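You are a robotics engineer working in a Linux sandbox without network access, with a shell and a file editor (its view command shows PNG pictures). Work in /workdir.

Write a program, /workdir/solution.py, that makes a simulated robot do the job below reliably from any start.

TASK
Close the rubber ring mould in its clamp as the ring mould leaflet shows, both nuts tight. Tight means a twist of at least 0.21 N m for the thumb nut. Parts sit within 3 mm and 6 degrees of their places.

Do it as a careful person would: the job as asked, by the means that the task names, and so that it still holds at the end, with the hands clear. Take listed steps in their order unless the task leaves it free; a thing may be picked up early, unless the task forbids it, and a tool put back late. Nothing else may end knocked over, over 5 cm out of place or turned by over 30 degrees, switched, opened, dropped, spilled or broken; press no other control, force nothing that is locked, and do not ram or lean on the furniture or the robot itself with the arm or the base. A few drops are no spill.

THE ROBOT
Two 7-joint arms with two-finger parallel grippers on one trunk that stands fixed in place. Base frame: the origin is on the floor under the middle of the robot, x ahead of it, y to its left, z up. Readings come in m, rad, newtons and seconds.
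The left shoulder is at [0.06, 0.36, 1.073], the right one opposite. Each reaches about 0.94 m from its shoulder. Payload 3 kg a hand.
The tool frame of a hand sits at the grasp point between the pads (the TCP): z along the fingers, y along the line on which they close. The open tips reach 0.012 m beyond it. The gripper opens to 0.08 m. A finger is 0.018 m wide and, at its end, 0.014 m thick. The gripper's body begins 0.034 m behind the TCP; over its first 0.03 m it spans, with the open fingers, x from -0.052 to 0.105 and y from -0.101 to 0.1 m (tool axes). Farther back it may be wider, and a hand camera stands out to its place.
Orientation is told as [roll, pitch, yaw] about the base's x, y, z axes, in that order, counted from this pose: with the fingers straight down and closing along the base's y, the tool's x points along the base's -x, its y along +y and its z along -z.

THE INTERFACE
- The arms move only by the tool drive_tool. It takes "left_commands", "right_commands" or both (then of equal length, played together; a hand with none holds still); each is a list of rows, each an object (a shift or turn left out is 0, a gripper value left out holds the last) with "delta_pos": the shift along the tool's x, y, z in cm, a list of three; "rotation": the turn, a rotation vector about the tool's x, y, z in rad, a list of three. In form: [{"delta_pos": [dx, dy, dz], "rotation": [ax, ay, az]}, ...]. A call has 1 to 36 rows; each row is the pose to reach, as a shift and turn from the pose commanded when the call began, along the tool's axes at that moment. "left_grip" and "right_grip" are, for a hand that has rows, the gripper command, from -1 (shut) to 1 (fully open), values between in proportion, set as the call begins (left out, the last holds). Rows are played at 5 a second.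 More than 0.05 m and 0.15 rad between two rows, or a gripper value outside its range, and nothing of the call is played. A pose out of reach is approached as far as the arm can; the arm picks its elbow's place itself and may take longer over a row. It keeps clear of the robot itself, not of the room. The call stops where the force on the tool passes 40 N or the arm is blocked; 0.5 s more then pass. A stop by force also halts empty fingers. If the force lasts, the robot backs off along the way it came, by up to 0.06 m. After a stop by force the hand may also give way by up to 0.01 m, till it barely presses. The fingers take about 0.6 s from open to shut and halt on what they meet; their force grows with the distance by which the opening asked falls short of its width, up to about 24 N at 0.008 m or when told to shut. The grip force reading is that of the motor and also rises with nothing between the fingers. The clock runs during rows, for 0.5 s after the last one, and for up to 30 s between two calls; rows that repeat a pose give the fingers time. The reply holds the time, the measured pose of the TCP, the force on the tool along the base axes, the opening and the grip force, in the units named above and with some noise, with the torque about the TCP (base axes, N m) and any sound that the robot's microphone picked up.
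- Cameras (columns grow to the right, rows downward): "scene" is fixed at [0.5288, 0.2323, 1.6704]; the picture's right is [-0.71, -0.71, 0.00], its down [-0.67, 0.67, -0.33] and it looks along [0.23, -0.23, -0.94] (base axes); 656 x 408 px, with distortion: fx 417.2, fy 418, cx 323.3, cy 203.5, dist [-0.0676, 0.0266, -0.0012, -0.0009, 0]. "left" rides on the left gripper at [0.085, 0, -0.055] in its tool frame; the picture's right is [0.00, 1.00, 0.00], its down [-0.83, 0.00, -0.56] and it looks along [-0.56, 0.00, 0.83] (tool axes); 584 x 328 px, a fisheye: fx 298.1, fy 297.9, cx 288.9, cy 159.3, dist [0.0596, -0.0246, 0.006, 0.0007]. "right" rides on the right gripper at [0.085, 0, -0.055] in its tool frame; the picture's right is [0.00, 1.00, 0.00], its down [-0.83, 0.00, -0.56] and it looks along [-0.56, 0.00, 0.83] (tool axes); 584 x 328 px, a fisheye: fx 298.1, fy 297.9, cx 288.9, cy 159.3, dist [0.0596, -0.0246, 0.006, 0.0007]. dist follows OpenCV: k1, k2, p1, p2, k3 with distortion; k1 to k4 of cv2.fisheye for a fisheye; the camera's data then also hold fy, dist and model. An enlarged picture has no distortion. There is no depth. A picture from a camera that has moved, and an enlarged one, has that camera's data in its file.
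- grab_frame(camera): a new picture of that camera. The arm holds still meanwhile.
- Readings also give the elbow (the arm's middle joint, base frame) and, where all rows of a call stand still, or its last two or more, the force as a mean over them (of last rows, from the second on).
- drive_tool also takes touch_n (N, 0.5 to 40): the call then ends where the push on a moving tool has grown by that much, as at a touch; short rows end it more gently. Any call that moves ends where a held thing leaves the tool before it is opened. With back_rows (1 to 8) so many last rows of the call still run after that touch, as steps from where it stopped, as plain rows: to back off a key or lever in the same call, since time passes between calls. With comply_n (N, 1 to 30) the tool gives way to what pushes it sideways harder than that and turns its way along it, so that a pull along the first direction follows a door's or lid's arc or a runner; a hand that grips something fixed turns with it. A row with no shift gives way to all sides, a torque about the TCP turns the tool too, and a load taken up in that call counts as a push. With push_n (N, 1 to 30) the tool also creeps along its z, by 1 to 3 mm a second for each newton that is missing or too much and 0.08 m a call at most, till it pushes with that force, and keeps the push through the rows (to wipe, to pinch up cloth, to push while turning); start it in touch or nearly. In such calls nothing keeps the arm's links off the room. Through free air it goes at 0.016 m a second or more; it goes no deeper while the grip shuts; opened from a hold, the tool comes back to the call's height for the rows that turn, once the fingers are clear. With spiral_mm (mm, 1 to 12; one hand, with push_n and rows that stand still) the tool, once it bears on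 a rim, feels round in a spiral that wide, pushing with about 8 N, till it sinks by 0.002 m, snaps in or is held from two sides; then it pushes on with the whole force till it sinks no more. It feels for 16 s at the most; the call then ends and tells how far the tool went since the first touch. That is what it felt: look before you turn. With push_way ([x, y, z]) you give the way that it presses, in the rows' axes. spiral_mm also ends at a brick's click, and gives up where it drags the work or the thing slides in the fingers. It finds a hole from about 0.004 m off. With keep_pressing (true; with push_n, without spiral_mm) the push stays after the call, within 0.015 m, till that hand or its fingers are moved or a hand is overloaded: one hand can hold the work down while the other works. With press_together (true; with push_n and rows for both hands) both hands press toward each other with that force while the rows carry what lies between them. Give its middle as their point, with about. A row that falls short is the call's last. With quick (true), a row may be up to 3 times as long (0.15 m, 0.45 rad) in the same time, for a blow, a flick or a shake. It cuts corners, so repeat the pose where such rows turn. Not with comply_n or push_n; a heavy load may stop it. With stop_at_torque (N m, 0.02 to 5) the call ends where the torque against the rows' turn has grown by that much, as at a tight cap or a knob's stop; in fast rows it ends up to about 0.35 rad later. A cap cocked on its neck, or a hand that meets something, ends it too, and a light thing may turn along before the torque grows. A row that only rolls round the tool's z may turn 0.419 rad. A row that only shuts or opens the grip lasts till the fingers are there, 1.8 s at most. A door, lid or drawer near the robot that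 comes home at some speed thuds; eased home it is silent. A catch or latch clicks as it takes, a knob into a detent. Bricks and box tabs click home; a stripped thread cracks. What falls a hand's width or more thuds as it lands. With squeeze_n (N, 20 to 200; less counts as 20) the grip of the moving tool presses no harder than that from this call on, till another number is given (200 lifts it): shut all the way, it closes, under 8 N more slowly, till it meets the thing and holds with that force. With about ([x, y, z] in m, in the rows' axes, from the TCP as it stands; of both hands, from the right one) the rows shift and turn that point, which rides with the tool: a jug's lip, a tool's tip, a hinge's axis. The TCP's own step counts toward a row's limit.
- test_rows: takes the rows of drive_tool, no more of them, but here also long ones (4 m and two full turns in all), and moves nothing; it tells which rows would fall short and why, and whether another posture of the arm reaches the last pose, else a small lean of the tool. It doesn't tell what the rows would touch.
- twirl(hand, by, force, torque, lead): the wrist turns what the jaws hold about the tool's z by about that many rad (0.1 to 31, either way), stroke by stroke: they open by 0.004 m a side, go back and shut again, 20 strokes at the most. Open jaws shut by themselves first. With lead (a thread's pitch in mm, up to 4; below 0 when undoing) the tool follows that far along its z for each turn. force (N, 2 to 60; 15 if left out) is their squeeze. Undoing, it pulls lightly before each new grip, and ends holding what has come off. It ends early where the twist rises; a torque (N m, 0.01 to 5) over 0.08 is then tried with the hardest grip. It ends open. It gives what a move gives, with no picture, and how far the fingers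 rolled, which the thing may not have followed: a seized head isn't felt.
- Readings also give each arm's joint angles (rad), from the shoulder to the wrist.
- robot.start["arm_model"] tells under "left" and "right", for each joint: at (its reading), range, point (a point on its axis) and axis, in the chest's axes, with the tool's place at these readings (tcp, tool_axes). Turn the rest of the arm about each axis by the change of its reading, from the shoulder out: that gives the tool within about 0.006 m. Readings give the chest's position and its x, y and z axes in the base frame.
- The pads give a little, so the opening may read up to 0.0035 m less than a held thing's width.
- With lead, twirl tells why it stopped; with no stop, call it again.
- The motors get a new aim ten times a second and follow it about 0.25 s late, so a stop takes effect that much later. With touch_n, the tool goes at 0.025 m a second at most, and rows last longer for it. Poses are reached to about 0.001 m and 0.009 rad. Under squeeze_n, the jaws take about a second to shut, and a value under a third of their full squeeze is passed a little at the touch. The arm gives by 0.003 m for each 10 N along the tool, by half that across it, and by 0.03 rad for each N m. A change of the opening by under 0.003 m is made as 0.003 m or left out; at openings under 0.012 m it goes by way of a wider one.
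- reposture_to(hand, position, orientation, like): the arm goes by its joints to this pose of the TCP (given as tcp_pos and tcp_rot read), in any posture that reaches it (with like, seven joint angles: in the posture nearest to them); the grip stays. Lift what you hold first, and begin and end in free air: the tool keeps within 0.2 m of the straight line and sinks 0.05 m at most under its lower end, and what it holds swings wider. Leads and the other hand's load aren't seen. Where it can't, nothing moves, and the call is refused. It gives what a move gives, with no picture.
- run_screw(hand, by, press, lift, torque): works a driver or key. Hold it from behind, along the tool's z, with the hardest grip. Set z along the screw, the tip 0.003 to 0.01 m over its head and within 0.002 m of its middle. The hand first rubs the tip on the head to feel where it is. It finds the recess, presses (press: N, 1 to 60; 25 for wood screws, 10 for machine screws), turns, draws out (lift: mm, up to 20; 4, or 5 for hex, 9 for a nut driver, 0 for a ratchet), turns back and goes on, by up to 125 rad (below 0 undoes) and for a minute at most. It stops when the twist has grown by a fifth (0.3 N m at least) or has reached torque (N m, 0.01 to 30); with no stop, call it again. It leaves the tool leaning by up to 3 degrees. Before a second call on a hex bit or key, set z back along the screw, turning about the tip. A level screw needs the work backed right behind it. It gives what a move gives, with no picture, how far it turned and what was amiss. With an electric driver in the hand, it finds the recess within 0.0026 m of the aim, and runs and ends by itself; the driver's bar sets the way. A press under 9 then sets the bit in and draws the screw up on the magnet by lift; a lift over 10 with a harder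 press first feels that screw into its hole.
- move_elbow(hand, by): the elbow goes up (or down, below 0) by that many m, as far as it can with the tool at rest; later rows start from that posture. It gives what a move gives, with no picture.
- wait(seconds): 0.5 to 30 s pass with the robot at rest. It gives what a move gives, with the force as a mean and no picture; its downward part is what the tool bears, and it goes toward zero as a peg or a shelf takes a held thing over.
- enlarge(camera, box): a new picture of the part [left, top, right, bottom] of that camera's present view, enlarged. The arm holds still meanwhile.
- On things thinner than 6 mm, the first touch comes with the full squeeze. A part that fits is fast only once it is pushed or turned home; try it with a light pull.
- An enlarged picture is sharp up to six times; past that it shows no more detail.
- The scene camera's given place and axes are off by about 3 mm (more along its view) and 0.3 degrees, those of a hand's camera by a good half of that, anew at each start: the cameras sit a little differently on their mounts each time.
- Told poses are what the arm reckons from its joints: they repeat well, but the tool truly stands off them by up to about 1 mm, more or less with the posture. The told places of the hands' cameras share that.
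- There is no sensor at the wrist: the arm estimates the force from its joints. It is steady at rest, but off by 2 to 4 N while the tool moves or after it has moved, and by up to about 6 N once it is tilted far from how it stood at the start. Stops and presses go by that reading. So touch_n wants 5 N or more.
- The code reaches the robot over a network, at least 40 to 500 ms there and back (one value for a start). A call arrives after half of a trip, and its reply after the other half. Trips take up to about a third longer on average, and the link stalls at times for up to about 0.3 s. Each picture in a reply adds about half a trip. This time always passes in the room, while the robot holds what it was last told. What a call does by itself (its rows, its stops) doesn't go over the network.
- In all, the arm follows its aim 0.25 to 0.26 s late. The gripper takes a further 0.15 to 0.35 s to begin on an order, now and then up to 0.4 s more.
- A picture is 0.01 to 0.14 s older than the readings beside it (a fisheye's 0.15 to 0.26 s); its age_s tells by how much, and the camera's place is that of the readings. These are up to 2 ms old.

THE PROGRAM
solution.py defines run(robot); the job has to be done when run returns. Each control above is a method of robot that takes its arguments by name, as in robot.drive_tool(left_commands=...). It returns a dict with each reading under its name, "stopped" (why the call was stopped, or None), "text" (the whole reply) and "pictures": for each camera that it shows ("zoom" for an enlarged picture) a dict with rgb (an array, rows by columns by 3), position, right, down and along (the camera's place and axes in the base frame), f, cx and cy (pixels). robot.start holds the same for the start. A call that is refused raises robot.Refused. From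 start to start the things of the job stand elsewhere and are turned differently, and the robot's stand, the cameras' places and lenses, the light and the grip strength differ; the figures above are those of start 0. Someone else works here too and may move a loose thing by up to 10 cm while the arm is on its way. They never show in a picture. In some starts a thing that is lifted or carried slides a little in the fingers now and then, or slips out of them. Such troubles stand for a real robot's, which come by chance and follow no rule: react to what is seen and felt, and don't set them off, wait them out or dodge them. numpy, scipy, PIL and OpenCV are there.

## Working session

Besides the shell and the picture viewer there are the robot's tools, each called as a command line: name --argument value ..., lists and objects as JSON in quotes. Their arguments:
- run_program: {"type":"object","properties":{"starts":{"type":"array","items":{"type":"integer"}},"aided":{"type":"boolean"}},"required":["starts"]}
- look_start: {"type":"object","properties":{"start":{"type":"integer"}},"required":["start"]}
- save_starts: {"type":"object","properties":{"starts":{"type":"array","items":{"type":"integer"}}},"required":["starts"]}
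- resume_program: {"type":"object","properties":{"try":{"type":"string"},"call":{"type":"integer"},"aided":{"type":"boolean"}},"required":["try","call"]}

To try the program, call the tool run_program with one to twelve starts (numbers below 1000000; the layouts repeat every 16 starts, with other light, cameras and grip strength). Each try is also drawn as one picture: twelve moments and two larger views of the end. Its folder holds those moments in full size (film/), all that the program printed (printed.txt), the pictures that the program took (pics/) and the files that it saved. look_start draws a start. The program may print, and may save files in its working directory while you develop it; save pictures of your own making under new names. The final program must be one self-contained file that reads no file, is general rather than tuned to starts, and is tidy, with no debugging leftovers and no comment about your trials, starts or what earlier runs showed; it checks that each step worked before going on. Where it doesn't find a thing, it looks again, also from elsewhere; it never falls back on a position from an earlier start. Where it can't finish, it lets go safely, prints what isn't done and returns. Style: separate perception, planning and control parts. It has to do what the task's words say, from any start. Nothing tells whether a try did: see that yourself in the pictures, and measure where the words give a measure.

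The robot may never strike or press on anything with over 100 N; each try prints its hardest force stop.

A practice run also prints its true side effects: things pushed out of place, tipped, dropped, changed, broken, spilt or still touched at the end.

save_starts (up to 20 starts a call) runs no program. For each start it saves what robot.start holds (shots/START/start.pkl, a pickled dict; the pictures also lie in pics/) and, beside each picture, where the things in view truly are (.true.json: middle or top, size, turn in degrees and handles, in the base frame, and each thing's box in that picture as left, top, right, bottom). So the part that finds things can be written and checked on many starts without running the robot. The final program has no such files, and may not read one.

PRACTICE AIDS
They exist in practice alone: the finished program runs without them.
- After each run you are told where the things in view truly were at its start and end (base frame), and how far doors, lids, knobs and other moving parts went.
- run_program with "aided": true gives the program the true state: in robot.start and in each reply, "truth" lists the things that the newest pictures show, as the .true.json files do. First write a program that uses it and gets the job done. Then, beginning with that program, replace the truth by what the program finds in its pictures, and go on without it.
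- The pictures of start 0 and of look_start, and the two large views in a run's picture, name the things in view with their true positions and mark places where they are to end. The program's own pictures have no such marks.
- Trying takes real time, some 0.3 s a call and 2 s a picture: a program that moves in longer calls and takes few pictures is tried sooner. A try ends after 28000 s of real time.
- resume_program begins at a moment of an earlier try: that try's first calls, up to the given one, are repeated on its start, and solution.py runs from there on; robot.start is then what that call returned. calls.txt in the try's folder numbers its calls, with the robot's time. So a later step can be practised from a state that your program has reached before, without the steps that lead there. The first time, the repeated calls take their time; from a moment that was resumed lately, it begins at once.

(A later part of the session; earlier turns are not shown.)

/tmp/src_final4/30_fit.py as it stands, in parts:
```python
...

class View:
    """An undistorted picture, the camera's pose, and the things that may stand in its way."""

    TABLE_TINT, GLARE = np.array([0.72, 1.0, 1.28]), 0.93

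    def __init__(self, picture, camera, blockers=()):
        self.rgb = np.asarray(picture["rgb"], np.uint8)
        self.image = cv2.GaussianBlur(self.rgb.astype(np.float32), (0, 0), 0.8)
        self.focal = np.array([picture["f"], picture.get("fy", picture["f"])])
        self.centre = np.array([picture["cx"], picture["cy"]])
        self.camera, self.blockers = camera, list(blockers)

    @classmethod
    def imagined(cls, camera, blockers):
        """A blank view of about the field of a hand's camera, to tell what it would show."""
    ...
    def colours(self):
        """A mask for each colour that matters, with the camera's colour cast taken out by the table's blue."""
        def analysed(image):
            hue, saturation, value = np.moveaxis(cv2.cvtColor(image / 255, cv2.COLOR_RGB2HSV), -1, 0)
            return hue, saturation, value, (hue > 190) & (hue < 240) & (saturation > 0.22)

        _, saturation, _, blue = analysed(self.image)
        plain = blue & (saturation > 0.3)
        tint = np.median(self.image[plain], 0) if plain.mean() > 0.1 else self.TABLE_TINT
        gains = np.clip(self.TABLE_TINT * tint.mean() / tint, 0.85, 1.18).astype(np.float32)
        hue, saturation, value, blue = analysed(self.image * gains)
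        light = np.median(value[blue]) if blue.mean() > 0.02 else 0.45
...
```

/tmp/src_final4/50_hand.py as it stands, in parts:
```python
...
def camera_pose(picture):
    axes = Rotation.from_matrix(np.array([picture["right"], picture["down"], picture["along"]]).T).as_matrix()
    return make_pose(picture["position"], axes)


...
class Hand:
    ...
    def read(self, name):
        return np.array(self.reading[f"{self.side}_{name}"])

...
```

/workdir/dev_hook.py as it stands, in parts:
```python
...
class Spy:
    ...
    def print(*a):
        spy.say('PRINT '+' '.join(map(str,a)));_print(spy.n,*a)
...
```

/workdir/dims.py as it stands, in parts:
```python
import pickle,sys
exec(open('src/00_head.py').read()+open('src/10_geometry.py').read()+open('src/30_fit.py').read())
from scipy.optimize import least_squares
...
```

```bash
cd /workdir; cat src/35_find.py src/38_scene.py; ls runs | tail -40; nproc
```

```text
ON_TABLE = (0.01, 0.01, 0.3 * MM, 0.0003, 0.0003, 0.3)
ANY_HEIGHT = (0.01, 0.01, 0.01, 0.002, 0.002, 0.3)
IN_STACK = (1 * MM, 1 * MM, 0.1 * MM, 0.0003, 0.0003, 0.02)
ON_STUD = (0.1 * MM, 0.1 * MM, 3 * MM, 0.0003, 0.0003, 0.3)
IN_SEAT = (0.3 * MM, 0.3 * MM, 2 * MM, 0.0003, 0.0003, 0.02)
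COCKED = (3 * MM, 3 * MM, 3 * MM, 0.1, 0.1, 0.1)
ASTRAY = (0.01, 0.01, 0.01, 0.3, 0.3, 0.3)
IN_FINGERS = (1 * MM, 0.3 * MM, 2 * MM, 0.002, 0.03, 0.003)
FAIR_SUPPORT, CLEAR_SUPPORT, PLAIN_SUPPORT, FULL_SUPPORT = 0.42, 0.52, 0.6, 0.78


def levelled(pose):
    return flat_pose(*pose[:3, 3], yaw_of(pose))


def fit_resting(views, shape, pose, leeway, others, reach=4 * MM):
    """A fit of a part that is not held.

    A round one has no turn about its axis to be found. Lying, it looks too small, so it is drawn back to its height.
    """
    spins = shape.is_round and abs(pose[2, 2]) > 0.5
    fitted, support = fit_pose(views, shape, pose, leeway[:5] + (1e-3,) if spins else leeway, others, reach=reach)
    if shape.is_round and not spins and leeway is ON_TABLE:
        sight = transform(fitted, UP * shape.height / 2) - views[0].eye
        fitted = shifted(fitted, sight * (pose[2, 3] - fitted[2, 3]) / sight[2])
    return fitted, support


def likeliest(fits):
    """The best of some fits; the first is the one expected, and gives way only to a clearly better one."""
    expected, *others = fits
    return max([(expected, expected[1] + 0.08)] + [(fit, fit[1]) for fit in others], key=lambda entry: entry[1])[0]


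def level_or_cocked(view, shape, fit, others):
    """The fit, unless it is poor and the part is plainly seen to lie cocked there, with one side up on something."""
    if fit[1] > FULL_SUPPORT:
        return fit
    cocked = fit_resting([view], shape, fit[0], COCKED, others)
    return likeliest([fit, cocked]) if cocked[1] > FULL_SUPPORT else fit


def hull_slice(views, masks, z):
    """The cells at height z that the views, bar one in five, show inside their masks; NaN where none looks."""
    layers = np.sort([view.from_above(mask, z) for view, mask in zip(views, masks)], 0)
    return np.take_along_axis(layers, np.isfinite(layers).sum(0, keepdims=True) // 5, 0)[0]


def table_height(views):
    """Roughly the height at which the views agree best on where the table's top shows."""
    def discord(z):
        layers = [view.from_above(view.colours["table"], z) for view in views]
        shared = np.isfinite(layers).sum(0) > 1
        most, least = np.fmax.reduce(layers)[shared], np.fmin.reduce(layers)[shared]
        return (most - least).sum() / max(most.sum(), 1.0) if most.sum() > 2000 else 1.0

    rough = min(np.arange(0.56, 0.92, 0.02), key=discord)
    return min(rough + np.arange(-16, 17, 4) * MM, key=discord) - 4 * MM


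def table_top(bare):
    """The map's cells that lie on the table: the smallest rectangle round all that is seen bare."""
    top = np.zeros(Grid.SHAPE, np.uint8)
    cells = np.argwhere(ndimage.binary_opening(bare, iterations=8))[:, ::-1].astype(np.int32)
    if len(cells):
        cv2.fillConvexPoly(top, cv2.boxPoints(cv2.minAreaRect(cells)).round().astype(np.int32), 1)
    return top > 0


def wide_parts(mask):
    """The parts of a map's mask that are wider than any part of the mould."""
    return Grid.depth_inside(Grid.depth_inside(mask) <= 0.06) < 0.06


def peaks_of(scores, least, spacing):
    """The cells at which a map's scores peak, the highest first and one to a ridge."""
    ridges, count = ndimage.label((scores > least) & (scores > ndimage.maximum_filter(scores, int(spacing / Grid.CELL)) - 1e-4), np.ones((3, 3)))
    return sorted(ndimage.maximum_position(scores, ridges, range(1, count + 1)), key=lambda cell: -scores[cell])


def outline_template(shape, yaw):
    """Weights that add up the cells inside the outline and take off those in a band around it."""
    corners = shape.outline @ rotation(UP * yaw)[:2, :2].T
    half = int(np.abs(corners).max() / Grid.CELL) + 4
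    inside = np.zeros((8 * (2 * half + 1),) * 2, np.uint8)
    cv2.fillConvexPoly(inside, np.rint(8 * (corners[:, ::-1] / Grid.CELL + half) + 3.5).astype(np.int32), 1)
    band = (cv2.distanceTransform(1 - inside, cv2.DIST_L2, 3) < 20) & (inside == 0)
    inside, band = (cv2.resize(part.astype(np.float32), None, fx=1 / 8, fy=1 / 8, interpolation=cv2.INTER_AREA)
                    for part in (inside, band))
    return inside / inside.sum() - band / band.sum()


def outline_matches(views, shape, table, allowed, colours):
    """Poses at which the shape's outline stands out in its colours, the best first, with their scores."""
    shoulder = max(shape.waist, shape.height - 6 * MM)
    evidence = hull_slice(views, [np.any([view.colours[name] for name in colours], 0) for view in views], table + shoulder)
    if shape.waist < shape.height:
        evidence = np.fmin(evidence, hull_slice(views, [~view.colours["table"] for view in views], table + shape.waist))
    evidence = np.nan_to_num(evidence, nan=0.4)
    yaws = np.arange(0, np.pi, np.radians(5)) if shape.period >= np.pi else [0.0]
    best, best_yaw = np.zeros(Grid.SHAPE, np.float32), np.zeros(Grid.SHAPE, np.float32)
    for yaw in yaws:
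        scores = cv2.filter2D(evidence, -1, outline_template(shape, yaw)) * allowed
        best_yaw[scores > best] = yaw
        best = np.maximum(best, scores)
    return [(flat_pose(*Grid.place(cell), table, best_yaw[cell]), float(best[cell])) for cell in peaks_of(best, 0.42, shape.width)[:8]]


def look_alike_turns(shape):
    """Turns that leave the outline as it is, or nearly, but not the part."""
    return {2 * np.pi: (0.0, np.pi), np.pi / 6: (0.0, np.pi / 12)}.get(shape.period, (0.0,))


def fit_any_way_round(view, shape, pose, others):
    fits = [fit_resting([view], shape, pose @ flat_pose(yaw=turn), ON_TABLE, others) for turn in look_alike_turns(shape)]
    return max(fits, key=lambda fit: fit[1])


def fit_held(view, shape, pose, axes, others):
    """Where a held part is, which may have slid or tipped between the fingers; axes are the tool's."""
    fits = []
    for tip, slide in itertools.product((0.0, 0.15, -0.15), (0, 3, 6, -3, 9, 12)):
        guess = nudged(pose, np.concatenate([-UP * slide * MM, axes[:, 1] * tip]))
        fits.append(fit_pose([view], shape, guess, IN_FINGERS, others, reach=2.5 * MM, axes=axes))
        if fits[-1][1] > FULL_SUPPORT:
            break
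    return likeliest(fits)


def fit_view_by_view(views, shape, pose, others):
    """The mean of the fits to each view alone, which bears cameras that disagree a little."""
    shown = [share_shown(view, shape, pose, others) for view in views]
    fits = [fit_resting([view], shape, pose, ON_TABLE, others) for view, share in zip(views, shown) if share > 0.6 * max(shown)]
    if not fits:
        return pose, 0.0
    weights = np.array([support for _, support in fits]) ** 3 + 1e-6
    step = np.average([pose_difference(fitted, pose) for fitted, _ in fits], 0, weights)
    return nudged(pose, step), float(np.mean([support for _, support in fits]))


def looks_hollow(views, top):
    """Whether a brass part's top has a dark middle, as the bush's funnel has."""
    middle = top + np.concatenate([circle(radius * MM, 0, count=12)[:, :3] for radius in (1, 2.5, 4)])
    rim = top + circle(6.5 * MM, 0, count=24)[:, :3]
    ratios = [np.percentile(view.sample(view.project(middle))[:, 0], 15) / np.median(view.sample(view.project(rim))[:, 0] + 1)
              for view in views if view.clear_of(middle, ()).all()]
    return bool(ratios) and np.median(ratios) < 0.8


def brass_top_agrees(views, shape, pose):
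    return not (shape.is_round and is_upright(pose)) or looks_hollow(views, transform(pose, UP * shape.height)) == (shape is BUSH)


def sightings(views, shape, table, allowed, others=(), colours=None):
    """Where the views show a part of this shape standing on the table: (merit, shape, pose), merit up to 1."""
    found = []
    for guess, score in outline_matches(views, shape, table, allowed, colours or [shape.colour]):
        fits = [fit_view_by_view(views, shape, guess @ flat_pose(yaw=turn), others) for turn in look_alike_turns(shape)]
        pose, support = max(fits, key=lambda fit: fit[1])
        if support > 0.45:
            found.append((support * np.sqrt(score) * (1 if brass_top_agrees(views, shape, pose) else 0.6), shape, pose))
    return found


def specks_of(views, colour, table, allowed):
    """Places on the table at which something small has the colour, the likeliest first."""
    def share_of_views(z):
        layers = np.array([view.from_above(view.colours[colour], z) for view in views])
        return np.nansum(layers, 0) / np.maximum(np.isfinite(layers).sum(0), 1)

    disc = outline_template(SLIM, 0.0)
    scores = np.max([cv2.filter2D(share_of_views(table + z * MM).astype(np.float32), -1, disc) for z in (12, 22, 33)], 0) * allowed
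    return [np.append(Grid.place(cell), table) for cell in peaks_of(scores, 0.25, 40 * MM)[:6]]


def silhouette_match(view, shape, pose, evidence):
    """Slide the part over the table to where its silhouette stands out best: (score, pose)."""
    def shrunk(image):
        return cv2.resize(image.astype(np.float32), None, fx=0.25, fy=0.25, interpolation=cv2.INTER_AREA)

    inside = shrunk(view.shadow_of([(shape.solids, pose)], 0.0))
    if inside.sum() < 9:
        return 0.0, pose
    reach = int(0.4 * np.sqrt(inside.sum())) | 1
    near = cv2.dilate(inside, cv2.getStructuringElement(cv2.MORPH_ELLIPSE, (reach + 2, reach + 2)))
    left, top, width, height = cv2.boundingRect((near > 0).astype(np.uint8))
    template = (inside / inside.sum() - (near - inside) / (near - inside).sum())[top:top + height, left:left + width]
    _, score, _, corner = cv2.minMaxLoc(cv2.matchTemplate(shrunk(evidence), template, cv2.TM_CCORR))
    middle = corners_of((shape.solids, pose)).mean(0)
    pixel = view.project(middle) + 4 * (np.array(corner) - (left, top))
    return score, shifted(pose, view.on_level(pixel, middle[2]) - middle)


def close_sightings(view, shape, spot, others):
    """Fits of a brass part near the spot, standing and in each of its rests: (pose, support)."""
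    evidence = (0.5 * view.colours["gold"] + 0.5 * ~view.colours["table"]) * (view.unblocked & ~view.shadow_of(others, 1.5 * MM))
    fits = []
    for rest in (np.eye(4), *shape.rests):
        yaws = ALL_YAWS if abs(rest[2, 2]) < 0.5 else (0.0,)
        matches = sorted((silhouette_match(view, shape, flat_pose(*spot, yaw) @ rest, evidence) for yaw in yaws), key=lambda match: -match[0])
        for _, guess in matches[:4]:
            score, guess = silhouette_match(view, shape, guess, evidence)
            if score > 0.3:
                fits.append(fit_resting([view], shape, guess, ON_TABLE, others))
    return fits


@dataclass(eq=False)
class Thing:
    """A thing on the table. It was last left or closely seen at known_at; a move of it went wrong with the hand at lost_at."""

    shape: Shape
    pose: np.ndarray = None
    known_at: np.ndarray = None
    lost_at: np.ndarray = None

    @property
    def name(self):
        return self.shape.name

    @property
    def position(self):
        return self.pose[:3, 3]

    @property
    def middle(self):
        return transform(self.pose, UP * self.shape.height / 2)

    @property
    def stands(self):
        return self.pose is not None and is_upright(self.pose)

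    @property
    def lies(self):
        return abs(self.pose[2, 2]) < 0.5

    @property
    def heading(self):
        return heading_of(self.pose[:3, 2]) if self.lies else yaw_of(self.pose)

    def gap_to(self, point):
        """How far the point lies outside the thing, as seen from above."""
        hull = cv2.convexHull((corners_of((self.shape.solids, self.pose))[:, :2] / MM).astype(np.float32))
        return -MM * cv2.pointPolygonTest(hull, tuple(map(float, point[:2] / MM)), True)


def nearest_equivalent(shape, pose, former):
    """Of the poses that look the same, the one that is turned least from the former."""
    if former is None or shape.is_round:
        return pose
    turn = yaw_of(inverse(pose) @ former)
    return pose @ flat_pose(yaw=turn - wrapped(turn, shape.period))


def explains(things, shape, spot, margin):
    """Whether one of the things lies at the spot and has the shape's colour."""
    return any(thing.shape.colour == shape.colour and thing.gap_to(spot) < margin for thing in things)


def best_assignment(things, found):
    """For each thing a sighting of its shape or None, no two at one place, with the greatest merit in all."""
    def merit(choice):
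        chosen = [sighting for sighting in choice if sighting]
        if any(np.linalg.norm(a[2][:2, 3] - b[2][:2, 3]) < 0.45 * (a[1].width + b[1].width)
               for a, b in itertools.combinations(chosen, 2)):
            return -1.0
        return sum(sighting[0] for sighting in chosen)

    options = [[None] + [sighting for sighting in found if sighting[1] is thing.shape] for thing in things]
    return max(itertools.product(*options), key=merit)


class Scene:
    """What is known of the table and of the things on it."""

    LOW_CLUTTER, TALL_CLUTTER, CLUTTER_SLOPE = 24 * MM, 0.28, 2.8
    PLAIN_MERIT, SEARCH_REACH, PLATE_PLAY = 0.58, 0.1, 2.6 * MM

    def __init__(self):
        self.clamp, self.yellow, self.stout, self.slim, self.pink, self.plate, self.bush = map(
            Thing, (CLAMP, YELLOW, STOUT, SLIM, PINK, PLATE, BUSH))
        self.nuts = [Thing(NUT), Thing(NUT)]
        self.parts = [self.yellow, self.stout, self.slim, self.pink, self.plate, *self.nuts, self.bush]
        self.mounted, self.held = [], None
        self.table = self.clutter = self.bare = None
        self.leads = {}

    @property
    def stack(self):
        return [self.clamp] + self.mounted

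    @property
    def loose(self):
        return [part for part in self.parts if part not in self.mounted and part is not self.held]

    @property
    def missing(self):
        return [part for part in self.loose if part.pose is None]

    @property
    def plate_seat(self):
        """The pose of the mounted plate when it is right down."""
        return flat_pose(*self.plate.middle[:2], self.clamp.position[2] + PLATE_TOP - PLATE_HEIGHT, yaw_of(self.plate.pose))

    @property
    def plate_is_wedged(self):
        return self.plate in self.mounted and self.plate.position[2] - self.plate_seat[2, 3] > self.PLATE_PLAY

    def known(self, without=()):
        absent = [*without, *self.carried_with(self.held)]
        return [thing for thing in [self.clamp] + self.parts if thing.pose is not None and thing not in absent]

    def bodies(self, without=()):
        return [(thing.shape.solids, thing.pose) for thing in self.known(without)]

    def bodies_near(self, point, without=()):
        return [body for body in self.bodies(without) if np.linalg.norm(body[1][:2, 3] - point[:2]) < 0.2]

    def stack_shape(self):
        back = inverse(self.clamp.pose) if self.mounted else None
        return replace(CLAMP, riders=tuple((part.shape, back @ part.pose) for part in self.mounted))

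    def move_stack(self, pose):
        for part in self.mounted:
            part.pose = pose @ inverse(self.clamp.pose) @ part.pose
        self.clamp.pose = pose

    def carried_with(self, thing):
        return self.stack if thing is self.clamp else [thing]

    def put(self, thing, pose):
        if thing is self.clamp:
            self.move_stack(pose)
        thing.pose, thing.known_at = pose, pose[:3, 3]

    @contextmanager
    def supposing(self):
        """Undo, on leaving, whatever was moved or mounted meanwhile."""
        poses, mounted = {thing: thing.pose for thing in [self.clamp] + self.parts}, list(self.mounted)
        yield
        self.mounted = mounted
        for thing, pose in poses.items():
            thing.pose = pose

    def set_table(self, z):
        for thing in [self.clamp] + self.parts:
            if thing.pose is not None:
                thing.pose = raised(thing.pose, z - self.table)
        self.table = z

    def measure_table(self, views):
        self.table = table_height(views)
        heights = [fit_pose(views, shape, max(found, key=lambda sighting: sighting[0])[2], ANY_HEIGHT, reach=4 * MM)[0][2, 3]
                   for shape in (YELLOW, PINK, PLATE) if (found := sightings(views, shape, self.table, True))]
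        self.table = float(np.median(heights)) if heights else self.table

    def find_stack(self, views):
        """Find the clamp, with all that is mounted in it, wherever it stands in the views."""
        shape = self.stack_shape()
        shape.period = 2 * np.pi if self.mounted else np.pi
        found = [sighting for colours in (["steel"], ["steel", "gold", "pink", "black"])
                 for sighting in sightings(views, shape, self.table, True, colours=colours)]
        if found:
            self.move_stack(nearest_equivalent(CLAMP, max(found, key=lambda sighting: sighting[0])[2], self.clamp.pose))
        return bool(found)

    def survey(self, views):
        """Find all things anew; returns those that the views do not show."""
        if self.table is None:
            self.measure_table(views)
        bare = np.fmax.reduce([view.from_above(view.colours["table"], self.table) for view in views]) > 0.5
        top = table_top(bare)
        open_ground = top & ~wide_parts(~bare)
        placed = list(self.stack) if self.find_stack(views) else []
        missing = [] if placed else [self.clamp]
        for group in ([PLATE], [YELLOW], [PINK], [NUT], [STOUT, SLIM, BUSH]):
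            things = [thing for thing in self.loose if thing.shape in group]
            others = [(thing.shape.solids, thing.pose) for thing in placed]
            found = [sighting for shape in {thing.shape for thing in things}
                     for sighting in sightings(views, shape, self.table, open_ground | (shape.width > NUT.width), others)
                     if (shape.is_round or sighting[0] > self.PLAIN_MERIT) and not explains(placed, shape, sighting[2][:3, 3], 3 * MM)]
            for thing, sighting in zip(things, best_assignment(things, found)):
                thing.pose = sighting[2] if sighting else None
                (placed if sighting else missing).append(thing)
        self.map_clutter(views, top)
        for shape in {part.shape for part in self.loose} if missing else ():
            matches = [] if shape.is_round else outline_matches(views, shape, self.table, open_ground, [shape.colour])
            specks = [] if shape.width > NUT.width else specks_of(views, shape.colour, self.table, open_ground)
            spots = [pose[:3, 3] for pose, _ in matches] + specks
            self.leads[shape] = [spot for spot in spots if not explains(placed, shape, spot, 6 * MM)]
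        return missing

    def map_clutter(self, views, top):
        """Heights for all else on the table: small things count as low, wide ones as leaning sheets."""
        layers = [view.from_above(np.where(view.shadow_of(self.bodies(), 5 * MM) & ~view.colours["table"], np.nan,
                                           ~view.colours["table"]), self.table) for view in views]
        seen = np.isfinite(np.fmax.reduce([view.from_above(view.unblocked, self.table) for view in views]))
        strange = ndimage.binary_opening((np.fmin.reduce(layers) > 0.5) | ~seen, iterations=2)
        strange_on_top = ndimage.binary_opening(strange & top, iterations=3)
        sheets = Grid.depth_inside(~wide_parts(strange_on_top)) < 0.03
        slope = np.minimum(self.CLUTTER_SLOPE * Grid.depth_inside(strange), self.TALL_CLUTTER)
        self.clutter = (strange_on_top * np.maximum(self.LOW_CLUTTER, slope * sheets)).astype(np.float32)
        self.bare = top & ~strange

    def identify(self, view, spot, suspect):
        """Find which brass part is near the spot and how it lies; the suspect takes that part's former pose."""
        others = self.bodies_near(spot, [suspect])
        fits = [] if suspect.pose is None else [(suspect, fit_resting([view], suspect.shape, suspect.pose, ON_TABLE, others))]
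        fits += [(thing, fit) for thing in self.loose if thing.shape.is_round
                 for fit in close_sightings(view, thing.shape, np.append(spot[:2], self.table), others)]
        merits = [((thing, pose), support * (1 if brass_top_agrees([view], thing.shape, pose) else 0.6))
                  for thing, (pose, support) in fits if share_shown(view, thing.shape, pose, others) > 0.25]
        if not merits or (best := likeliest(merits))[1] < CLEAR_SUPPORT:
            return False
        thing, pose = best[0]
        suspect.pose = thing.pose
        self.pick_out(thing, pose)
        return True

    def pick_out(self, thing, pose):
        """What passed for clutter turns out to be the thing."""
        self.put(thing, pose)
        Grid.paint(self.clutter, corners_of((thing.shape.padded(8 * MM), pose)), 0.0)

    def likely_spots(self, thing):
        """Where to look for a part that has gone astray, the likeliest spot first and none twice."""
        sighted = None if thing.pose is None else thing.position
        spots = []
        for spot in (sighted, thing.lost_at, thing.known_at, self.clamp.position, *self.leads.get(thing.shape, [])):
            if spot is not None and all(np.linalg.norm(spot[:2] - other[:2]) > 0.4 * self.SEARCH_REACH for other in spots):
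                spots.append(np.append(spot[:2], self.table + self.LOW_CLUTTER))
        return spots[:6]

    def find_astray(self, thing, views, spot):
        """Look around the spot for a part that may lean on something or lie on it; returns whether it was found."""
        extent = np.array([self.SEARCH_REACH, self.SEARCH_REACH, 0.0])
        seeds = np.append(spot[:2], self.table) + np.random.default_rng(0).uniform(-extent, extent + UP * 0.085, (60000, 3))
        seeds = seeds[np.argsort(np.linalg.norm(seeds - spot, axis=1))]
        seeds = seeds[self.clutter[Grid.cells(seeds)] < 2 * self.LOW_CLUTTER]
        things = [other for other in self.known([thing]) if np.linalg.norm(other.position - spot) < 0.3]
        pose, support = fit_any_pose(views, thing.shape, things, seeds, self.table)
        if support <= PLAIN_SUPPORT and thing in (self.stout, self.slim) and self.yellow in things and self.yellow.gap_to(spot) < 0.04:
            pose, support = fit_on_top(views, thing.shape, self.yellow, self.bodies_near(spot, [thing]))
        if support > PLAIN_SUPPORT:
            self.pick_out(thing, pose)
        return support > PLAIN_SUPPORT

    def update_loose(self, thing, view):
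        """Fit a loose thing close to where it was; returns whether the view could be made sense of."""
        others = self.bodies_near(thing.position, [thing])
        pose, support = fit = fit_any_way_round(view, thing.shape, thing.pose, others)
        if thing.shape.is_round and (support <= FULL_SUPPORT or not brass_top_agrees([view], thing.shape, pose)):
            return self.identify(view, thing.position, thing)
        pose, support = level_or_cocked(view, thing.shape, fit, others)
        if support > CLEAR_SUPPORT:
            thing.pose = nearest_equivalent(thing.shape, pose, thing.pose)
        return support > CLEAR_SUPPORT

    def find_in_place(self, thing, place, view, tolerance):
        """Look for a part in or just above its place, and count it as mounted if it sits home; returns whether it is there."""
        thing.pose, others = place.pose, self.bodies_near(place.pose[:3, 3], [thing])
        if thing.shape is NUT:
            found = seated = self.update_nut(thing, view)
        else:
            fits = [fit_resting([view], thing.shape, raised(place.pose, gap), IN_SEAT, others, 2 * MM)
                    for gap in np.arange(0, place.entry + 1 * MM, 2.5 * MM)]
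            pose, support = level_or_cocked(view, thing.shape, likeliest(fits), others)
            gap = thing.shape.gap_under(pose, place.pose)
            found, seated = support > PLAIN_SUPPORT, gap < max(tolerance, place.loose_fit)
            thing.pose = place.pose if gap < tolerance else pose
        if found and seated:
            self.mounted.append(thing)
        return found

    def update_stack(self, view, leeway=ON_TABLE, reach=4 * MM):
        """Fit the clamp and what is mounted close to where they were; returns whether the view bears them out."""
        others = self.bodies_near(self.clamp.position, self.stack)
        pose, support = fit_pose([view], self.stack_shape(), self.clamp.pose, leeway, others, levelled(self.clamp.pose), reach)
        if support < FAIR_SUPPORT:
            return False
        self.move_stack(pose)
        for thing in self.stack:
            others = self.bodies_near(thing.position, [thing])
            level = thing.shape is not NUT and not (thing is self.plate and self.plate_is_wedged)
            if self.mounted and level and share_shown(view, thing.shape, thing.pose, others) > 0.25:
                pose, support = fit_resting([view], thing.shape, levelled(thing.pose), IN_STACK, others, 1.5 * MM)
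                if support > (FAIR_SUPPORT if is_near(pose, thing.pose, 2 * MM, 0.035) else PLAIN_SUPPORT):
                    thing.pose = pose
        return True

    def update_plate(self, view):
        """Until the nuts hold it the plate may ride up and wedge on its studs; returns whether it has risen or sunk."""
        plate, seat, others = self.plate, self.plate_seat, self.bodies_near(self.plate.position, [self.plate])
        pose, support = fit_resting([view], PLATE, plate.pose, ON_TABLE, others)
        if support > PLAIN_SUPPORT and abs(pose[2, 3] - plate.position[2]) < self.PLATE_PLAY:
            return False
        guesses = [seat @ make_pose(UP * (front + back) / 2, rotation(np.array([0.0, (back - front) / np.ptp(STUDS), 0.0])))
                   for front, back in itertools.product(np.arange(0, 25, 4) * MM, repeat=2)]
        pose, support = max((fit_resting([view], PLATE, guess, COCKED, others) for guess in guesses), key=lambda fit: fit[1])
        moved = support > FULL_SUPPORT and abs(pose[2, 3] - plate.position[2]) > self.PLATE_PLAY
        if moved:
            plate.pose = pose
        return moved

    def update_nut(self, nut, view):
        """Find how high a nut stands on its stud; returns whether the view bears it out."""
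        stud = min((transform(self.clamp.pose, (*stud, 0.0)) for stud in STUDS), key=lambda foot: np.linalg.norm(foot - nut.position))
        others = self.bodies_near(nut.position, [nut])
        fits = [fit_pose([view], NUT, flat_pose(*stud + UP * height, yaw), ON_STUD, others)
                for height in np.linspace(PLATE_TOP, THREAD_START, 4) for yaw in look_alike_turns(NUT)]
        pose, support = max(fits, key=lambda fit: fit[1])
        if support > FAIR_SUPPORT:
            nut.pose = pose
        return support > FAIR_SUPPORT

    def play_under(self, nut):
        """The gap between a nut and the plate."""
        return nut.position[2] - self.plate.position[2] - PLATE_HEIGHT

    def label_share(self, view, side):
        """How much of one long side of the clamp shows paper, where bare steel mirrors the table; None if hidden."""
        points = transform(self.clamp.pose, [(x * MM, side * 45.3 * MM, z * MM) for x in range(-40, 41, 2) for z in (4, 5.5, 7)])
        points = points[view.clear_of(points, self.bodies_near(self.clamp.position, [self.clamp]))]
        if len(points) < 50:
            return None
        return 1 - float(view.sample(view.project(points), view.colours["table"].astype(np.float32)).mean())
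074_start183
075_start174
075_start177
075_start179
076_start177
077_start12
077_start14
077_start177
077_start23
077_start24
077_start3
078_start177
079_start14
079_start18
079_start22
079_start23
079_start24
079_start27
079_start29
079_start3
080_start27
081_start18
082_start3
083_start3
084_start184
084_start185
084_start186
084_start187
084_start188
084_start189
084_start190
084_start191
085_start192
085_start193
085_start194
085_start195
085_start196
085_start197
085_start198
085_start199
2
```

```bash
cd /workdir; cat src/50_hand.py | sed -n 1,208p; grep -n "View(" src/*.py
```

```text
# ======================================================================================
# Control
# ======================================================================================

class Lost(Trouble):
    """Something is not where it was thought to be."""


class Outdated(Trouble):
    """A plan no longer suits what is seen."""


class FellShort(Trouble):
    """An arm could not take a pose."""


def camera_pose(picture):
    axes = Rotation.from_matrix(np.array([picture["right"], picture["down"], picture["along"]]).T).as_matrix()
    return make_pose(picture["position"], axes)


def grip_command(opening):
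    return 2 * opening / FULL_OPENING - 1


class Hand:
    """One arm with its gripper and its camera."""

    ROWS_PER_CALL, REST_ROWS = 34, 2
    TOUCH, LIGHT_SQUEEZE, HARD_SQUEEZE = 7.0, 15.0, 60.0
    BRISK_ROLL, FEELING_ROLLS, CORNER_RISE = 0.3, (0.2,) * 4, 0.7 * MM

    def __init__(self, robot, side):
        self.robot, self.side, self.reading = robot, side, robot.start
        self.reach = Reach(robot.start["arm_model"][side], np.array(robot.start["chest position"]))
        self.lens = robot.start["pictures"][side]
        self.camera_on_tool = inverse(self.pose) @ camera_pose(self.lens)
        self.viewpoints = Viewpoints(self.reach, self.camera_on_tool)
        self.mount_error = np.eye(4)
        self.load, self.load_pose = None, None

    def read(self, name):
        return np.array(self.reading[f"{self.side}_{name}"])

    @property
    def pose(self):
        return make_pose(self.read("tcp_pos"), Rotation.from_euler("xyz", self.read("tcp_rot")).as_matrix() @ FINGERS_DOWN)

    @property
    def opening(self):
        return float(self.read("gripper_width"))

    @property
    def roll(self):
        return self.reach.roll_of_joint(self.read("joint angles")[6])

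    @property
    def blockers(self):
        """The hand's solids and its load's, with their poses in the tool's frame."""
        return [(hand_solids(self.opening), np.eye(4))] + ([(self.load.solids, self.load_pose)] if self.load else [])

    @property
    def skin(self):
        load = [transform(self.load_pose, solid.skin(8 * MM)) for solid in self.load.solids] if self.load else []
        return np.concatenate([hand_skin(round(self.opening, 3))] + load)

    def holds(self, shape):
        return -4.5 * MM < self.opening - shape.width < 2.5 * MM

    def path_to(self, goal, step):
        return self.reach.path(self.pose, self.roll, goal, step)

    def play(self, poses, grip=None, **options):
        """One call through the poses, which count from the measured pose; returns why it was stopped, or None."""
        steps = [inverse(self.pose) @ pose for pose in poses]
        rows = [{"delta_pos": (100 * step[:3, 3]).tolist(), "rotation": rotation_vector(step).tolist()} for step in steps]
        if grip is not None:
            options[f"{self.side}_grip"] = grip
        self.reading = self.robot.drive_tool(**{f"{self.side}_commands": rows}, **options)
        if self.load and not self.holds(self.load):
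            self.load = None
            raise Lost("the part slipped out of the fingers")
        return self.reading["stopped"]

    def follow(self, poses, grip=None):
        """Go through the poses in free air and come to rest on the last."""
        for first in range(0, len(poses), self.ROWS_PER_CALL):
            stretch = poses[first:first + self.ROWS_PER_CALL]
            for _ in range(3):
                if self.play(stretch + [stretch[-1]] * self.REST_ROWS, grip):
                    raise Lost(f"the {self.side} hand met something on its way")
                if self.is_at(stretch[-1], 3 * MM):
                    break
                stretch = self.path_to(stretch[-1], 0.03)[:self.ROWS_PER_CALL]
            if not self.is_at(stretch[-1], 5 * MM):
                raise FellShort(f"the {self.side} arm fell short of a pose")

    def is_at(self, pose, tolerance):
        return is_near(self.pose, pose, tolerance, 11 * tolerance)

    def straighten(self, goal, posture):
        """Go by the joints to an upright pose if the arm is not there yet or its elbow has wandered round."""
        if abs(self.read("joint angles")[2]) > 0.25 or not self.is_at(goal, 0.02):
            with suppress(self.robot.Refused):
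                self.reading = self.robot.reposture_to(hand=self.side, position=goal[:3, 3].tolist(), orientation=[0.0, 0.0, 0.0], like=list(posture))

    def travel(self, goal, terrain, opening=None):
        skin = self.skin if opening is None else np.concatenate([self.skin, hand_skin(opening)])
        poses = route(self.reach, terrain, self.pose, self.roll, goal, skin, 0.03 if self.load else 0.042)
        self.follow(poses, None if opening is None else grip_command(opening))

    def rise(self, height):
        """Go straight up by the height, or as far as the arm can."""
        with suppress(FellShort):
            self.follow(self.path_to(raised(self.pose, height), 0.015))

    def unwind(self, terrain):
        """Roll the tool where it stands back from the end of the wrist's range, as far as there is room."""
        turn = np.clip(self.roll - self.reach.roll_range.mean(), -1.5, 1.5)
        poses = (self.pose @ flat_pose(yaw=share * turn) for share in np.linspace(0.1, 1, 10))
        self.play([self.pose, *itertools.takewhile(lambda pose: terrain.clearances(transform(pose, self.skin))[2] > 10 * MM, poses)])

    def feel_down(self, start, depth, force=TOUCH, step=3 * MM, way=-UP):
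        """Go to a pose nearby, and down from it by the depth until the force is felt; returns whether it was."""
        for _ in range(3):
            if not self.is_at(start, 1.2 * MM):
                self.follow(self.path_to(start, 0.015))
        count = int(np.clip(np.ceil(depth / step), 1, self.ROWS_PER_CALL))
        return bool(self.play([shifted(start, way * depth * (row + 1) / count) for row in range(count)], touch_n=force))

    def press(self, force, wiggle=0.0, shift=(0, 0, 0), **options):
        """Press straight down where the tool stands, if asked shifting it and working it so far to and fro."""
        steps = np.diag([wiggle, wiggle, 0, 0, 0, 0.025])[[5, 0, 1]] if wiggle else []
        middle = shifted(self.pose, shift)
        poses = [nudged(middle, sign * step) for step in steps for sign in (1, 1, -1, -1)]
        self.play(poses + [middle] * 5, push_n=force, push_way=(-UP @ self.pose[:3, :3]).tolist(), **options)

    def move_fingers(self, opening):
        """Drive the fingers to the opening, and once more if a jolt has halted them."""
        if self.play([self.pose], grip_command(opening)):
            self.play([self.pose], grip_command(opening))

    def open_to(self, opening):
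        """Open the fingers; a round load is first left to steady itself between them."""
        load, self.load = self.load, None
        if load and load.is_round:
            self.play([self.pose] * 12, grip_command(load.width + 2.2 * MM))
        self.move_fingers(opening)

    def grip(self, shape, load_pose):
        self.move_fingers(0.0)
        if not self.holds(shape):
            raise Lost(f"the fingers did not close on the {shape.name}")
        self.load, self.load_pose = shape.squeezed_to(self.opening), load_pose

    def twirl(self, angle, torque):
        """Turn a nut clockwise by the angle; returns whether the twist rose to the torque first."""
        squeeze = self.HARD_SQUEEZE if torque > 0.1 else self.LIGHT_SQUEEZE
        while angle > 0.15:
            self.reading = self.robot.twirl(hand=self.side, by=min(angle, 31.0), force=squeeze, torque=torque, lead=THREAD_PITCH / MM)
            reason = self.reading["stopped"]
            if reason and "twist" in reason:
                return True
            if reason or self.reading["fingers rolled"] < 0.1:
                raise Trouble(f"a nut could not be turned ({reason})")
            angle -= self.reading["fingers rolled"]
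        return False

    def wring(self, angle):
        """Roll briskly clockwise with the hardest grip on a nut; returns whether the fingers ended up riding over its corners."""
        clear, openings = self.opening, []
        self.move_fingers(0.0)
        if not self.holds(NUT):
            raise Lost("the fingers did not close on a nut")
        for turn in (angle - sum(self.FEELING_ROLLS), *self.FEELING_ROLLS):
            count = int(np.ceil(turn / self.BRISK_ROLL))
            self.play([self.pose @ flat_pose(yaw=turn * (row + 1) / count) for row in range(count)])
            openings.append(self.opening)
        self.move_fingers(clear)
        return np.ptp(openings) > self.CORNER_RISE

    def look(self, points=None):
        """An undistorted picture that takes in the points, or as much as the lens does."""
        size = np.array(self.lens["rgb"].shape[1::-1])
        middle, half = size / 2, size[1] / 2
        if points is not None:
            local = transform(inverse(self.pose @ self.camera_on_tool), points)
            off_axis = np.arctan2(np.linalg.norm(local[:, :2], axis=1), local[:, 2])
            pixels = (self.lens["cx"], self.lens["cy"]) + self.lens["f"] * off_axis[:, None] * unit(local[:, :2])
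            low, high = np.clip(pixels.min(0), 0, size), np.clip(pixels.max(0), 0, size)
            middle, half = (low + high) / 2, np.clip((high - low).max() / 2 + 14, size[0] / 12, half)
        corner = np.rint(np.clip(middle - half, 0, size - 2 * int(half))).astype(int)
        box = [*corner.tolist(), *(corner + 2 * int(half)).tolist()]
        picture = self.robot.enlarge(camera=self.side, box=box)["pictures"]["zoom"]
        return View(picture, camera_pose(picture) @ self.mount_error, [(solids, self.pose @ pose) for solids, pose in self.blockers])

    def refit_load(self, view, others):
        """Measure how the load sits in the fingers, unless it is hidden; returns False if it is not there."""
        bare = copy.copy(view)
        bare.blockers = view.blockers[:1]
        if share_shown(bare, self.load, self.pose @ self.load_pose, others) < 0.12:
            return True
        pose, support = fit_held(bare, self.load, self.pose @ self.load_pose, self.pose[:3, :3], others)
        if support > FAIR_SUPPORT:
            self.load_pose = inverse(self.pose) @ pose
        return support > FAIR_SUPPORT


src/50_hand.py:195:        return View(picture, camera_pose(picture) @ self.mount_error, [(solids, self.pose @ pose) for solids, pose in self.blockers])
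```

```bash
cd /workdir; ls runs/085_start194/pics | head -8; cat > /tmp/t8.py <<'E'
import cv2,glob,numpy as np,json
R=[]
seen=set()
for d in sorted(glob.glob('/workdir/runs/*_start*')):
    s=int(d.split('start')[-1])
    if s in seen: continue
    for side in('left','right'):
        f=f'{d}/pics/000_{side}.png'
        im=cv2.imread(f)
        if im is None: continue
        seen.add(s)
        im=cv2.GaussianBlur(im[...,::-1].astype(np.float32),(0,0),0.8)
        h,sa,v=np.moveaxis(cv2.cvtColor(im/255,cv2.COLOR_RGB2HSV),-1,0)
        m=(h>190)&(h<240)&(sa>0.15)
        R.append((np.percentile(sa[m],50),np.percentile(sa[m],25),np.percentile(sa[m],75),m.mean(),s,side))
R.sort()
print(len(R))
for r in R[:14]+R[-6:]: print(np.round(r[:4],3),r[4:])
print(min(r[3] for r in R)); 
R.sort(key=lambda r:r[1]-r[2])
for r in R[:6]: print(np.round(r[:4],3),r[4:])
E
python /tmp/t8.py 2>&1 | grep -v WARN
```

```text
000_left.json
000_left.png
000_right.json
000_right.png
000_scene.json
000_scene.png
003_zoom.json
003_zoom.png
224
[0.291 0.271 0.309 0.221] (194, 'right')
[0.314 0.296 0.331 0.329] (109, 'right')
[0.331 0.314 0.346 0.285] (126, 'right')
[0.351 0.331 0.367 0.473] (112, 'left')
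[0.351 0.334 0.367 0.303] (91, 'right')
[0.356 0.339 0.373 0.232] (180, 'right')
[0.361 0.342 0.38  0.435] (12, 'left')
[0.365 0.346 0.382 0.431] (108, 'left')
[0.367 0.35  0.383 0.273] (98, 'right')
[0.372 0.354 0.388 0.475] (157, 'left')
[0.373 0.356 0.389 0.298] (171, 'right')
[0.377 0.36  0.394 0.502] (170, 'left')
[0.378 0.359 0.394 0.489] (23, 'left')
[0.379 0.363 0.395 0.442] (98, 'left')
[0.51  0.493 0.526 0.535] (121, 'left')
[0.511 0.497 0.523 0.233] (152, 'right')
[0.513 0.499 0.525 0.271] (197, 'right')
[0.515 0.501 0.528 0.304] (183, 'right')
[0.517 0.503 0.53  0.415] (91, 'left')
[0.521 0.508 0.534 0.27 ] (149, 'right')
0.1904391496825927
[0.483 0.458 0.502 0.504] (172, 'left')
[0.41  0.388 0.428 0.401] (190, 'left')
[0.474 0.454 0.492 0.428] (131, 'left')
[0.291 0.271 0.309 0.221] (194, 'right')
[0.444 0.423 0.461 0.5  ] (188, 'left')
[0.415 0.395 0.433 0.486] (180, 'left')
```

```bash
cd /workdir; python - <<'E'
import re
p='src/30_fit.py';s=open(p).read()
s=s.replace('''class View:
    """An undistorted picture, the camera's pose, and the things that may stand in its way."""

    TABLE_TINT, GLARE = np.array([0.72, 1.0, 1.28]), 0.93

    def __init__(self, picture, camera, blockers=()):
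''','''TABLE_TINT = np.array([0.72, 1.0, 1.28])


def analysed(image):
    """A picture's hue, saturation and value, and where it is blue."""
    hue, saturation, value = np.moveaxis(cv2.cvtColor(image.astype(np.float32) / 255, cv2.COLOR_RGB2HSV), -1, 0)
    return hue, saturation, value, (hue > 190) & (hue < 240) & (saturation > 0.22)


def table_tint(image, usual, least_saturation):
    """The table's colour in a picture; the usual one if too little of the table shows."""
    _, saturation, _, blue = analysed(image)
    plain = blue & (saturation > least_saturation)
    return np.median(image[plain], 0) if plain.mean() > 0.1 else usual


class View:
    """An undistorted picture, the camera's pose, the things that may stand in its way, and how that camera shows the table."""

    GLARE = 0.93

    def __init__(self, picture, camera, blockers=(), usual_tint=TABLE_TINT):
''')
s=s.replace('''        self.camera, self.blockers = camera, list(blockers)
''','''        self.camera, self.blockers, self.usual_tint = camera, list(blockers), usual_tint
''')
s=s.replace('''        def analysed(image):
            hue, saturation, value = np.moveaxis(cv2.cvtColor(image / 255, cv2.COLOR_RGB2HSV), -1, 0)
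            return hue, saturation, value, (hue > 190) & (hue < 240) & (saturation > 0.22)

        _, saturation, _, blue = analysed(self.image)
        plain = blue & (saturation > 0.3)
        tint = np.median(self.image[plain], 0) if plain.mean() > 0.1 else self.TABLE_TINT
        gains = np.clip(self.TABLE_TINT * tint.mean() / tint, 0.85, 1.18).astype(np.float32)
''','''        tint = table_tint(self.image, self.usual_tint, min(0.3, 0.75 * np.ptp(self.usual_tint) / self.usual_tint.max()))
        gains = np.clip(TABLE_TINT * tint.mean() / tint, 0.85, 1.18).astype(np.float32)
''')
open(p,'w').write(s)
p='src/50_hand.py';s=open(p).read()
s=s.replace('''        self.lens = robot.start["pictures"][side]
''','''        self.lens = robot.start["pictures"][side]
        self.tint = table_tint(np.asarray(self.lens["rgb"]), TABLE_TINT, 0.0)
''')
s=s.replace('''        return View(picture, camera_pose(picture) @ self.mount_error, [(solids, self.pose @ pose) for solids, pose in self.blockers])
''','''        blockers = [(solids, self.pose @ pose) for solids, pose in self.blockers]
        return View(picture, camera_pose(picture) @ self.mount_error, blockers, self.tint)
''')
open(p,'w').write(s)
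E
grep -n "TABLE_TINT\|analysed" src/*.py dev_hook.py; sed -n 1,140p src/60_job.py
```

```text
src/30_fit.py:30:TABLE_TINT = np.array([0.72, 1.0, 1.28])
src/30_fit.py:33:def analysed(image):
src/30_fit.py:41:    _, saturation, _, blue = analysed(image)
src/30_fit.py:51:    def __init__(self, picture, camera, blockers=(), usual_tint=TABLE_TINT):
src/30_fit.py:121:        gains = np.clip(TABLE_TINT * tint.mean() / tint, 0.85, 1.18).astype(np.float32)
src/30_fit.py:122:        hue, saturation, value, blue = analysed(self.image * gains)
src/50_hand.py:37:        self.tint = table_tint(np.asarray(self.lens["rgb"]), TABLE_TINT, 0.0)
class Job:
    """Carries the steps out, looking before and checking after each."""

    TROUBLES_ALLOWED, MOVES_ALLOWED, WRINGING_ROUNDS = 16, 24, 3
    STAND_OFF, SAFE_HEIGHT = 5 * MM, STUD_TOP + 15 * MM
    SEATED, FULLY_SEATED, NUT_PLAY, PAD_GIVE = 2.8 * MM, 1.2 * MM, 0.7 * MM, 1.2 * MM
    LIGHT_PUSH, DRAGGING_FORCE, FIRM_PUSH = 9.0, 18.0, 30.0
    RUNNING_TORQUE, SNUG_TORQUE, LEAST_TORQUE, FULL_TORQUE = 0.08, 0.2, 0.32, 0.45
    REST_POSTURE = (-0.41, -0.5, 0.0, 2.5, 0.0, 1.1, -0.41)
    SIDE_STEPS = ((0, 0), (0.9, 0), (-0.9, 0), (0, 1.3), (0, -1.3), (1.8, 0), (-1.8, 0))

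    def __init__(self, robot):
        self.hands = {side: Hand(robot, side) for side in ("right", "left")}
        self.scene = Scene()
        self.planner = Planner(self.scene, {side: hand.reach for side, hand in self.hands.items()})
        self.working_side = self.picked_at = None
        self.calibrated = self.label_known = self.nuts_tight = False

    def terrain(self):
        return Terrain(self.scene)

    def park(self, hand):
        shoulder = hand.reach.shoulder
        rest = make_pose(shoulder + (0.32, 0.14 * np.sign(shoulder[1]), 0.0), FINGERS_DOWN)
        free_air = rest[2, 3] - 0.12
        if hand.is_at(rest, 0.02):
            return
        try:
            self.fly(hand, rest)
        except FellShort:
            hand.rise(rest[2, 3] - hand.pose[2, 3])
        if hand.pose[2, 3] < free_air:
            hand.unwind(self.terrain())
            hand.rise(rest[2, 3] - hand.pose[2, 3])
        if hand.pose[2, 3] > free_air:
            hand.straighten(rest, self.REST_POSTURE)
        if not hand.is_at(rest, 0.02):
            raise FellShort(f"the {hand.side} arm does not get out of the way")

    def fly(self, hand, goal):
        if self.scene.clutter is None:
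            hand.follow(hand.path_to(goal, 0.042), grip=1.0)
        else:
            hand.travel(goal, self.terrain(), FULL_OPENING)

    def take_hand(self, side):
        for other in self.hands.values():
            if other.side != side:
                self.park(other)
        self.working_side = side
        return self.hands[side]

    # ---- looking ----

    def look_from(self, side, tools, points=None):
        hand, views = self.take_hand(side), []
        for tool in tools:
            self.fly(hand, tool)
            views.append(hand.look(points))
        return views

    def survey(self):
        """Look the table over with both hands, and again from elsewhere if something is not found."""
        views = []
        for hand in self.hands.values():
            if self.working_side:
                self.park(hand)
        for round_number in range(len(Viewpoints.SURVEY_ROUNDS)):
            for side, hand in self.hands.items():
                views += self.look_from(side, hand.viewpoints.survey(round_number, hand.reach.shoulder[2] + 0.097))
            missing = self.scene.survey(views)
            if not missing:
                return
        if self.scene.clamp in missing and not self.scene.mounted:
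            raise Lost("the clamp was not found")

    def touch_table(self):
        """Feel how high the table is."""
        side, tool = self.planner.bare_spot()
        hand = self.take_hand(side)
        hand.travel(raised(tool, 24 * MM), self.terrain(), 0.02)
        touched = hand.feel_down(hand.pose, 48 * MM)
        self.scene.set_table(hand.pose[2, 3] - FINGER_TIP)
        hand.rise(HOVER)
        if not touched:
            raise Lost("the table is not as high as it looked")

    def calibrate(self, hand):
        """Find how the camera sits on the hand from views all round one part."""
        scene, terrain = self.scene, self.terrain()
        rounds = {thing: hand.viewpoints.all_round(thing.position, 0.19, terrain) for thing in (scene.pink, scene.yellow, scene.plate)
                  if thing in scene.loose and thing.stands}
        thing = max(rounds, key=lambda thing: len(rounds[thing]) + 2 * min(hand.reach.slack(thing.pose @ grip_pose(PINK, 0)), 0.15), default=None)
        if thing is None or len(rounds[thing]) < 3:
            return
        hand.mount_error = np.eye(4)
        views = self.look_from(hand.side, rounds[thing], corners_of((thing.shape.solids, thing.pose)))
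        others = scene.bodies_near(thing.position, [thing])
        resting = flat_pose(*thing.position[:2], scene.table, yaw_of(thing.pose))
        fits = [fit_mount(views, thing.shape, resting @ flat_pose(yaw=turn), others) for turn in look_alike_turns(thing.shape)]
        error, pose, support = max(fits, key=lambda fit: fit[2])
        if support < CLEAR_SUPPORT or np.linalg.norm(error[:3, 3]) > 7 * MM:
            raise Lost(f"the views of the {thing.name} do not agree")
        hand.mount_error = error
        thing.pose = flat_pose(*pose[:2, 3], scene.table, yaw_of(pose))

    def calibrate_cameras(self):
        self.touch_table()
        for hand in sorted(self.hands.values(), key=lambda hand: hand.side != self.working_side):
            self.calibrate(hand)
        self.calibrated = True

    def bring_camera(self, target, normal=None):
        """Take the better placed camera to look at the target from the side of the normal; returns its hand, or None."""
        terrain = self.terrain()
        tools = {side: tool for side, hand in self.hands.items() if (tool := hand.viewpoints.facing(target, normal, terrain)) is not None}
        if not tools:
            return None
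        side = max(tools, key=lambda side: self.hands[side].reach.slack(tools[side]) + 0.05 * (side == self.working_side))
        hand = self.take_hand(side)
        self.fly(hand, tools[side])
        return hand

    def look_at_stack(self, hand, may_be_covered=False):
        view = hand.look(corners_of(*[(thing.shape.solids, thing.pose) for thing in self.scene.stack]))
        if self.scene.plate in self.scene.mounted and self.scene.update_plate(view):
            raise Lost("the plate has moved on its studs")
        if not (self.scene.update_stack(view) or may_be_covered):
            raise Lost("the clamp is not where it was")
        return view

    def look_for_brass(self, spot, suspect):
        """Look closely at a spot of the table; returns whether a brass part was found there."""
        hand = self.bring_camera(spot)
        surroundings = corners_of(([block(0.11, 0.11, 0.0, BUSH.height)], flat_pose(*spot[:2], self.scene.table)))
        return hand is not None and self.scene.identify(hand.look(surroundings), spot, suspect)

    def search_for(self, part):
        """Look from all sides at each spot where the part may be; returns whether it was found."""
        for spot in self.scene.likely_spots(part):
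```

```bash
cd /workdir; grep enlarge runs/085_start194/calls.txt | head -5; cat runs/085_start194/pics/003_zoom.json | head -c 600; echo; cat runs/085_start194/printed.txt | head -20
```

```text
3 5.0 s enlarge
5 7.4 s enlarge
8 14.4 s enlarge
10 16.8 s enlarge
13 36.7 s enlarge
{"position": [0.4687, -0.1596, 1.177], "right": [0.0037, 1.0, 0.0005], "down": [0.9932, -0.0037, 0.117], "along": [0.117, 0.0001, -0.9932], "f": 433.7, "cx": 285.1, "cy": 281.5, "age_s": 0.199}
Set back: there is no spot at which the clamp's nuts can be turned.
Set back: there is no spot at which the clamp's nuts can be turned.
Set back: there is no spot at which the clamp's nuts can be turned.
Set back: there is no spot at which the clamp's nuts can be turned.
Set back: there is no spot at which the clamp's nuts can be turned.
Set back: there is no spot at which the clamp's nuts can be turned.
Set back: there is no spot at which the clamp's nuts can be turned.
Set back: there is no spot at which the clamp's nuts can be turned.
Set back: there is no spot at which the clamp's nuts can be turned.
Set back: there is no spot at which the clamp's nuts can be turned.
Set back: there is no spot at which the clamp's nuts can be turned.
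Set back: there is no spot at which the clamp's nuts can be turned.
Set back: there is no spot at which the clamp's nuts can be turned.
Set back: there is no spot at which the clamp's nuts can be turned.
Set back: there is no spot at which the clamp's nuts can be turned.
Set back: there is no spot at which the clamp's nuts can be turned.
Not done: the yellow mould half is not in its place; the stout core is not in its place; the slim core is not in its place; the pink mould half is not in its place; the pressure plate is not in its place; the thumb nut is not in its place; the thumb nut is not in its place; the sprue bush is not in its place; the nuts are not tight.
```

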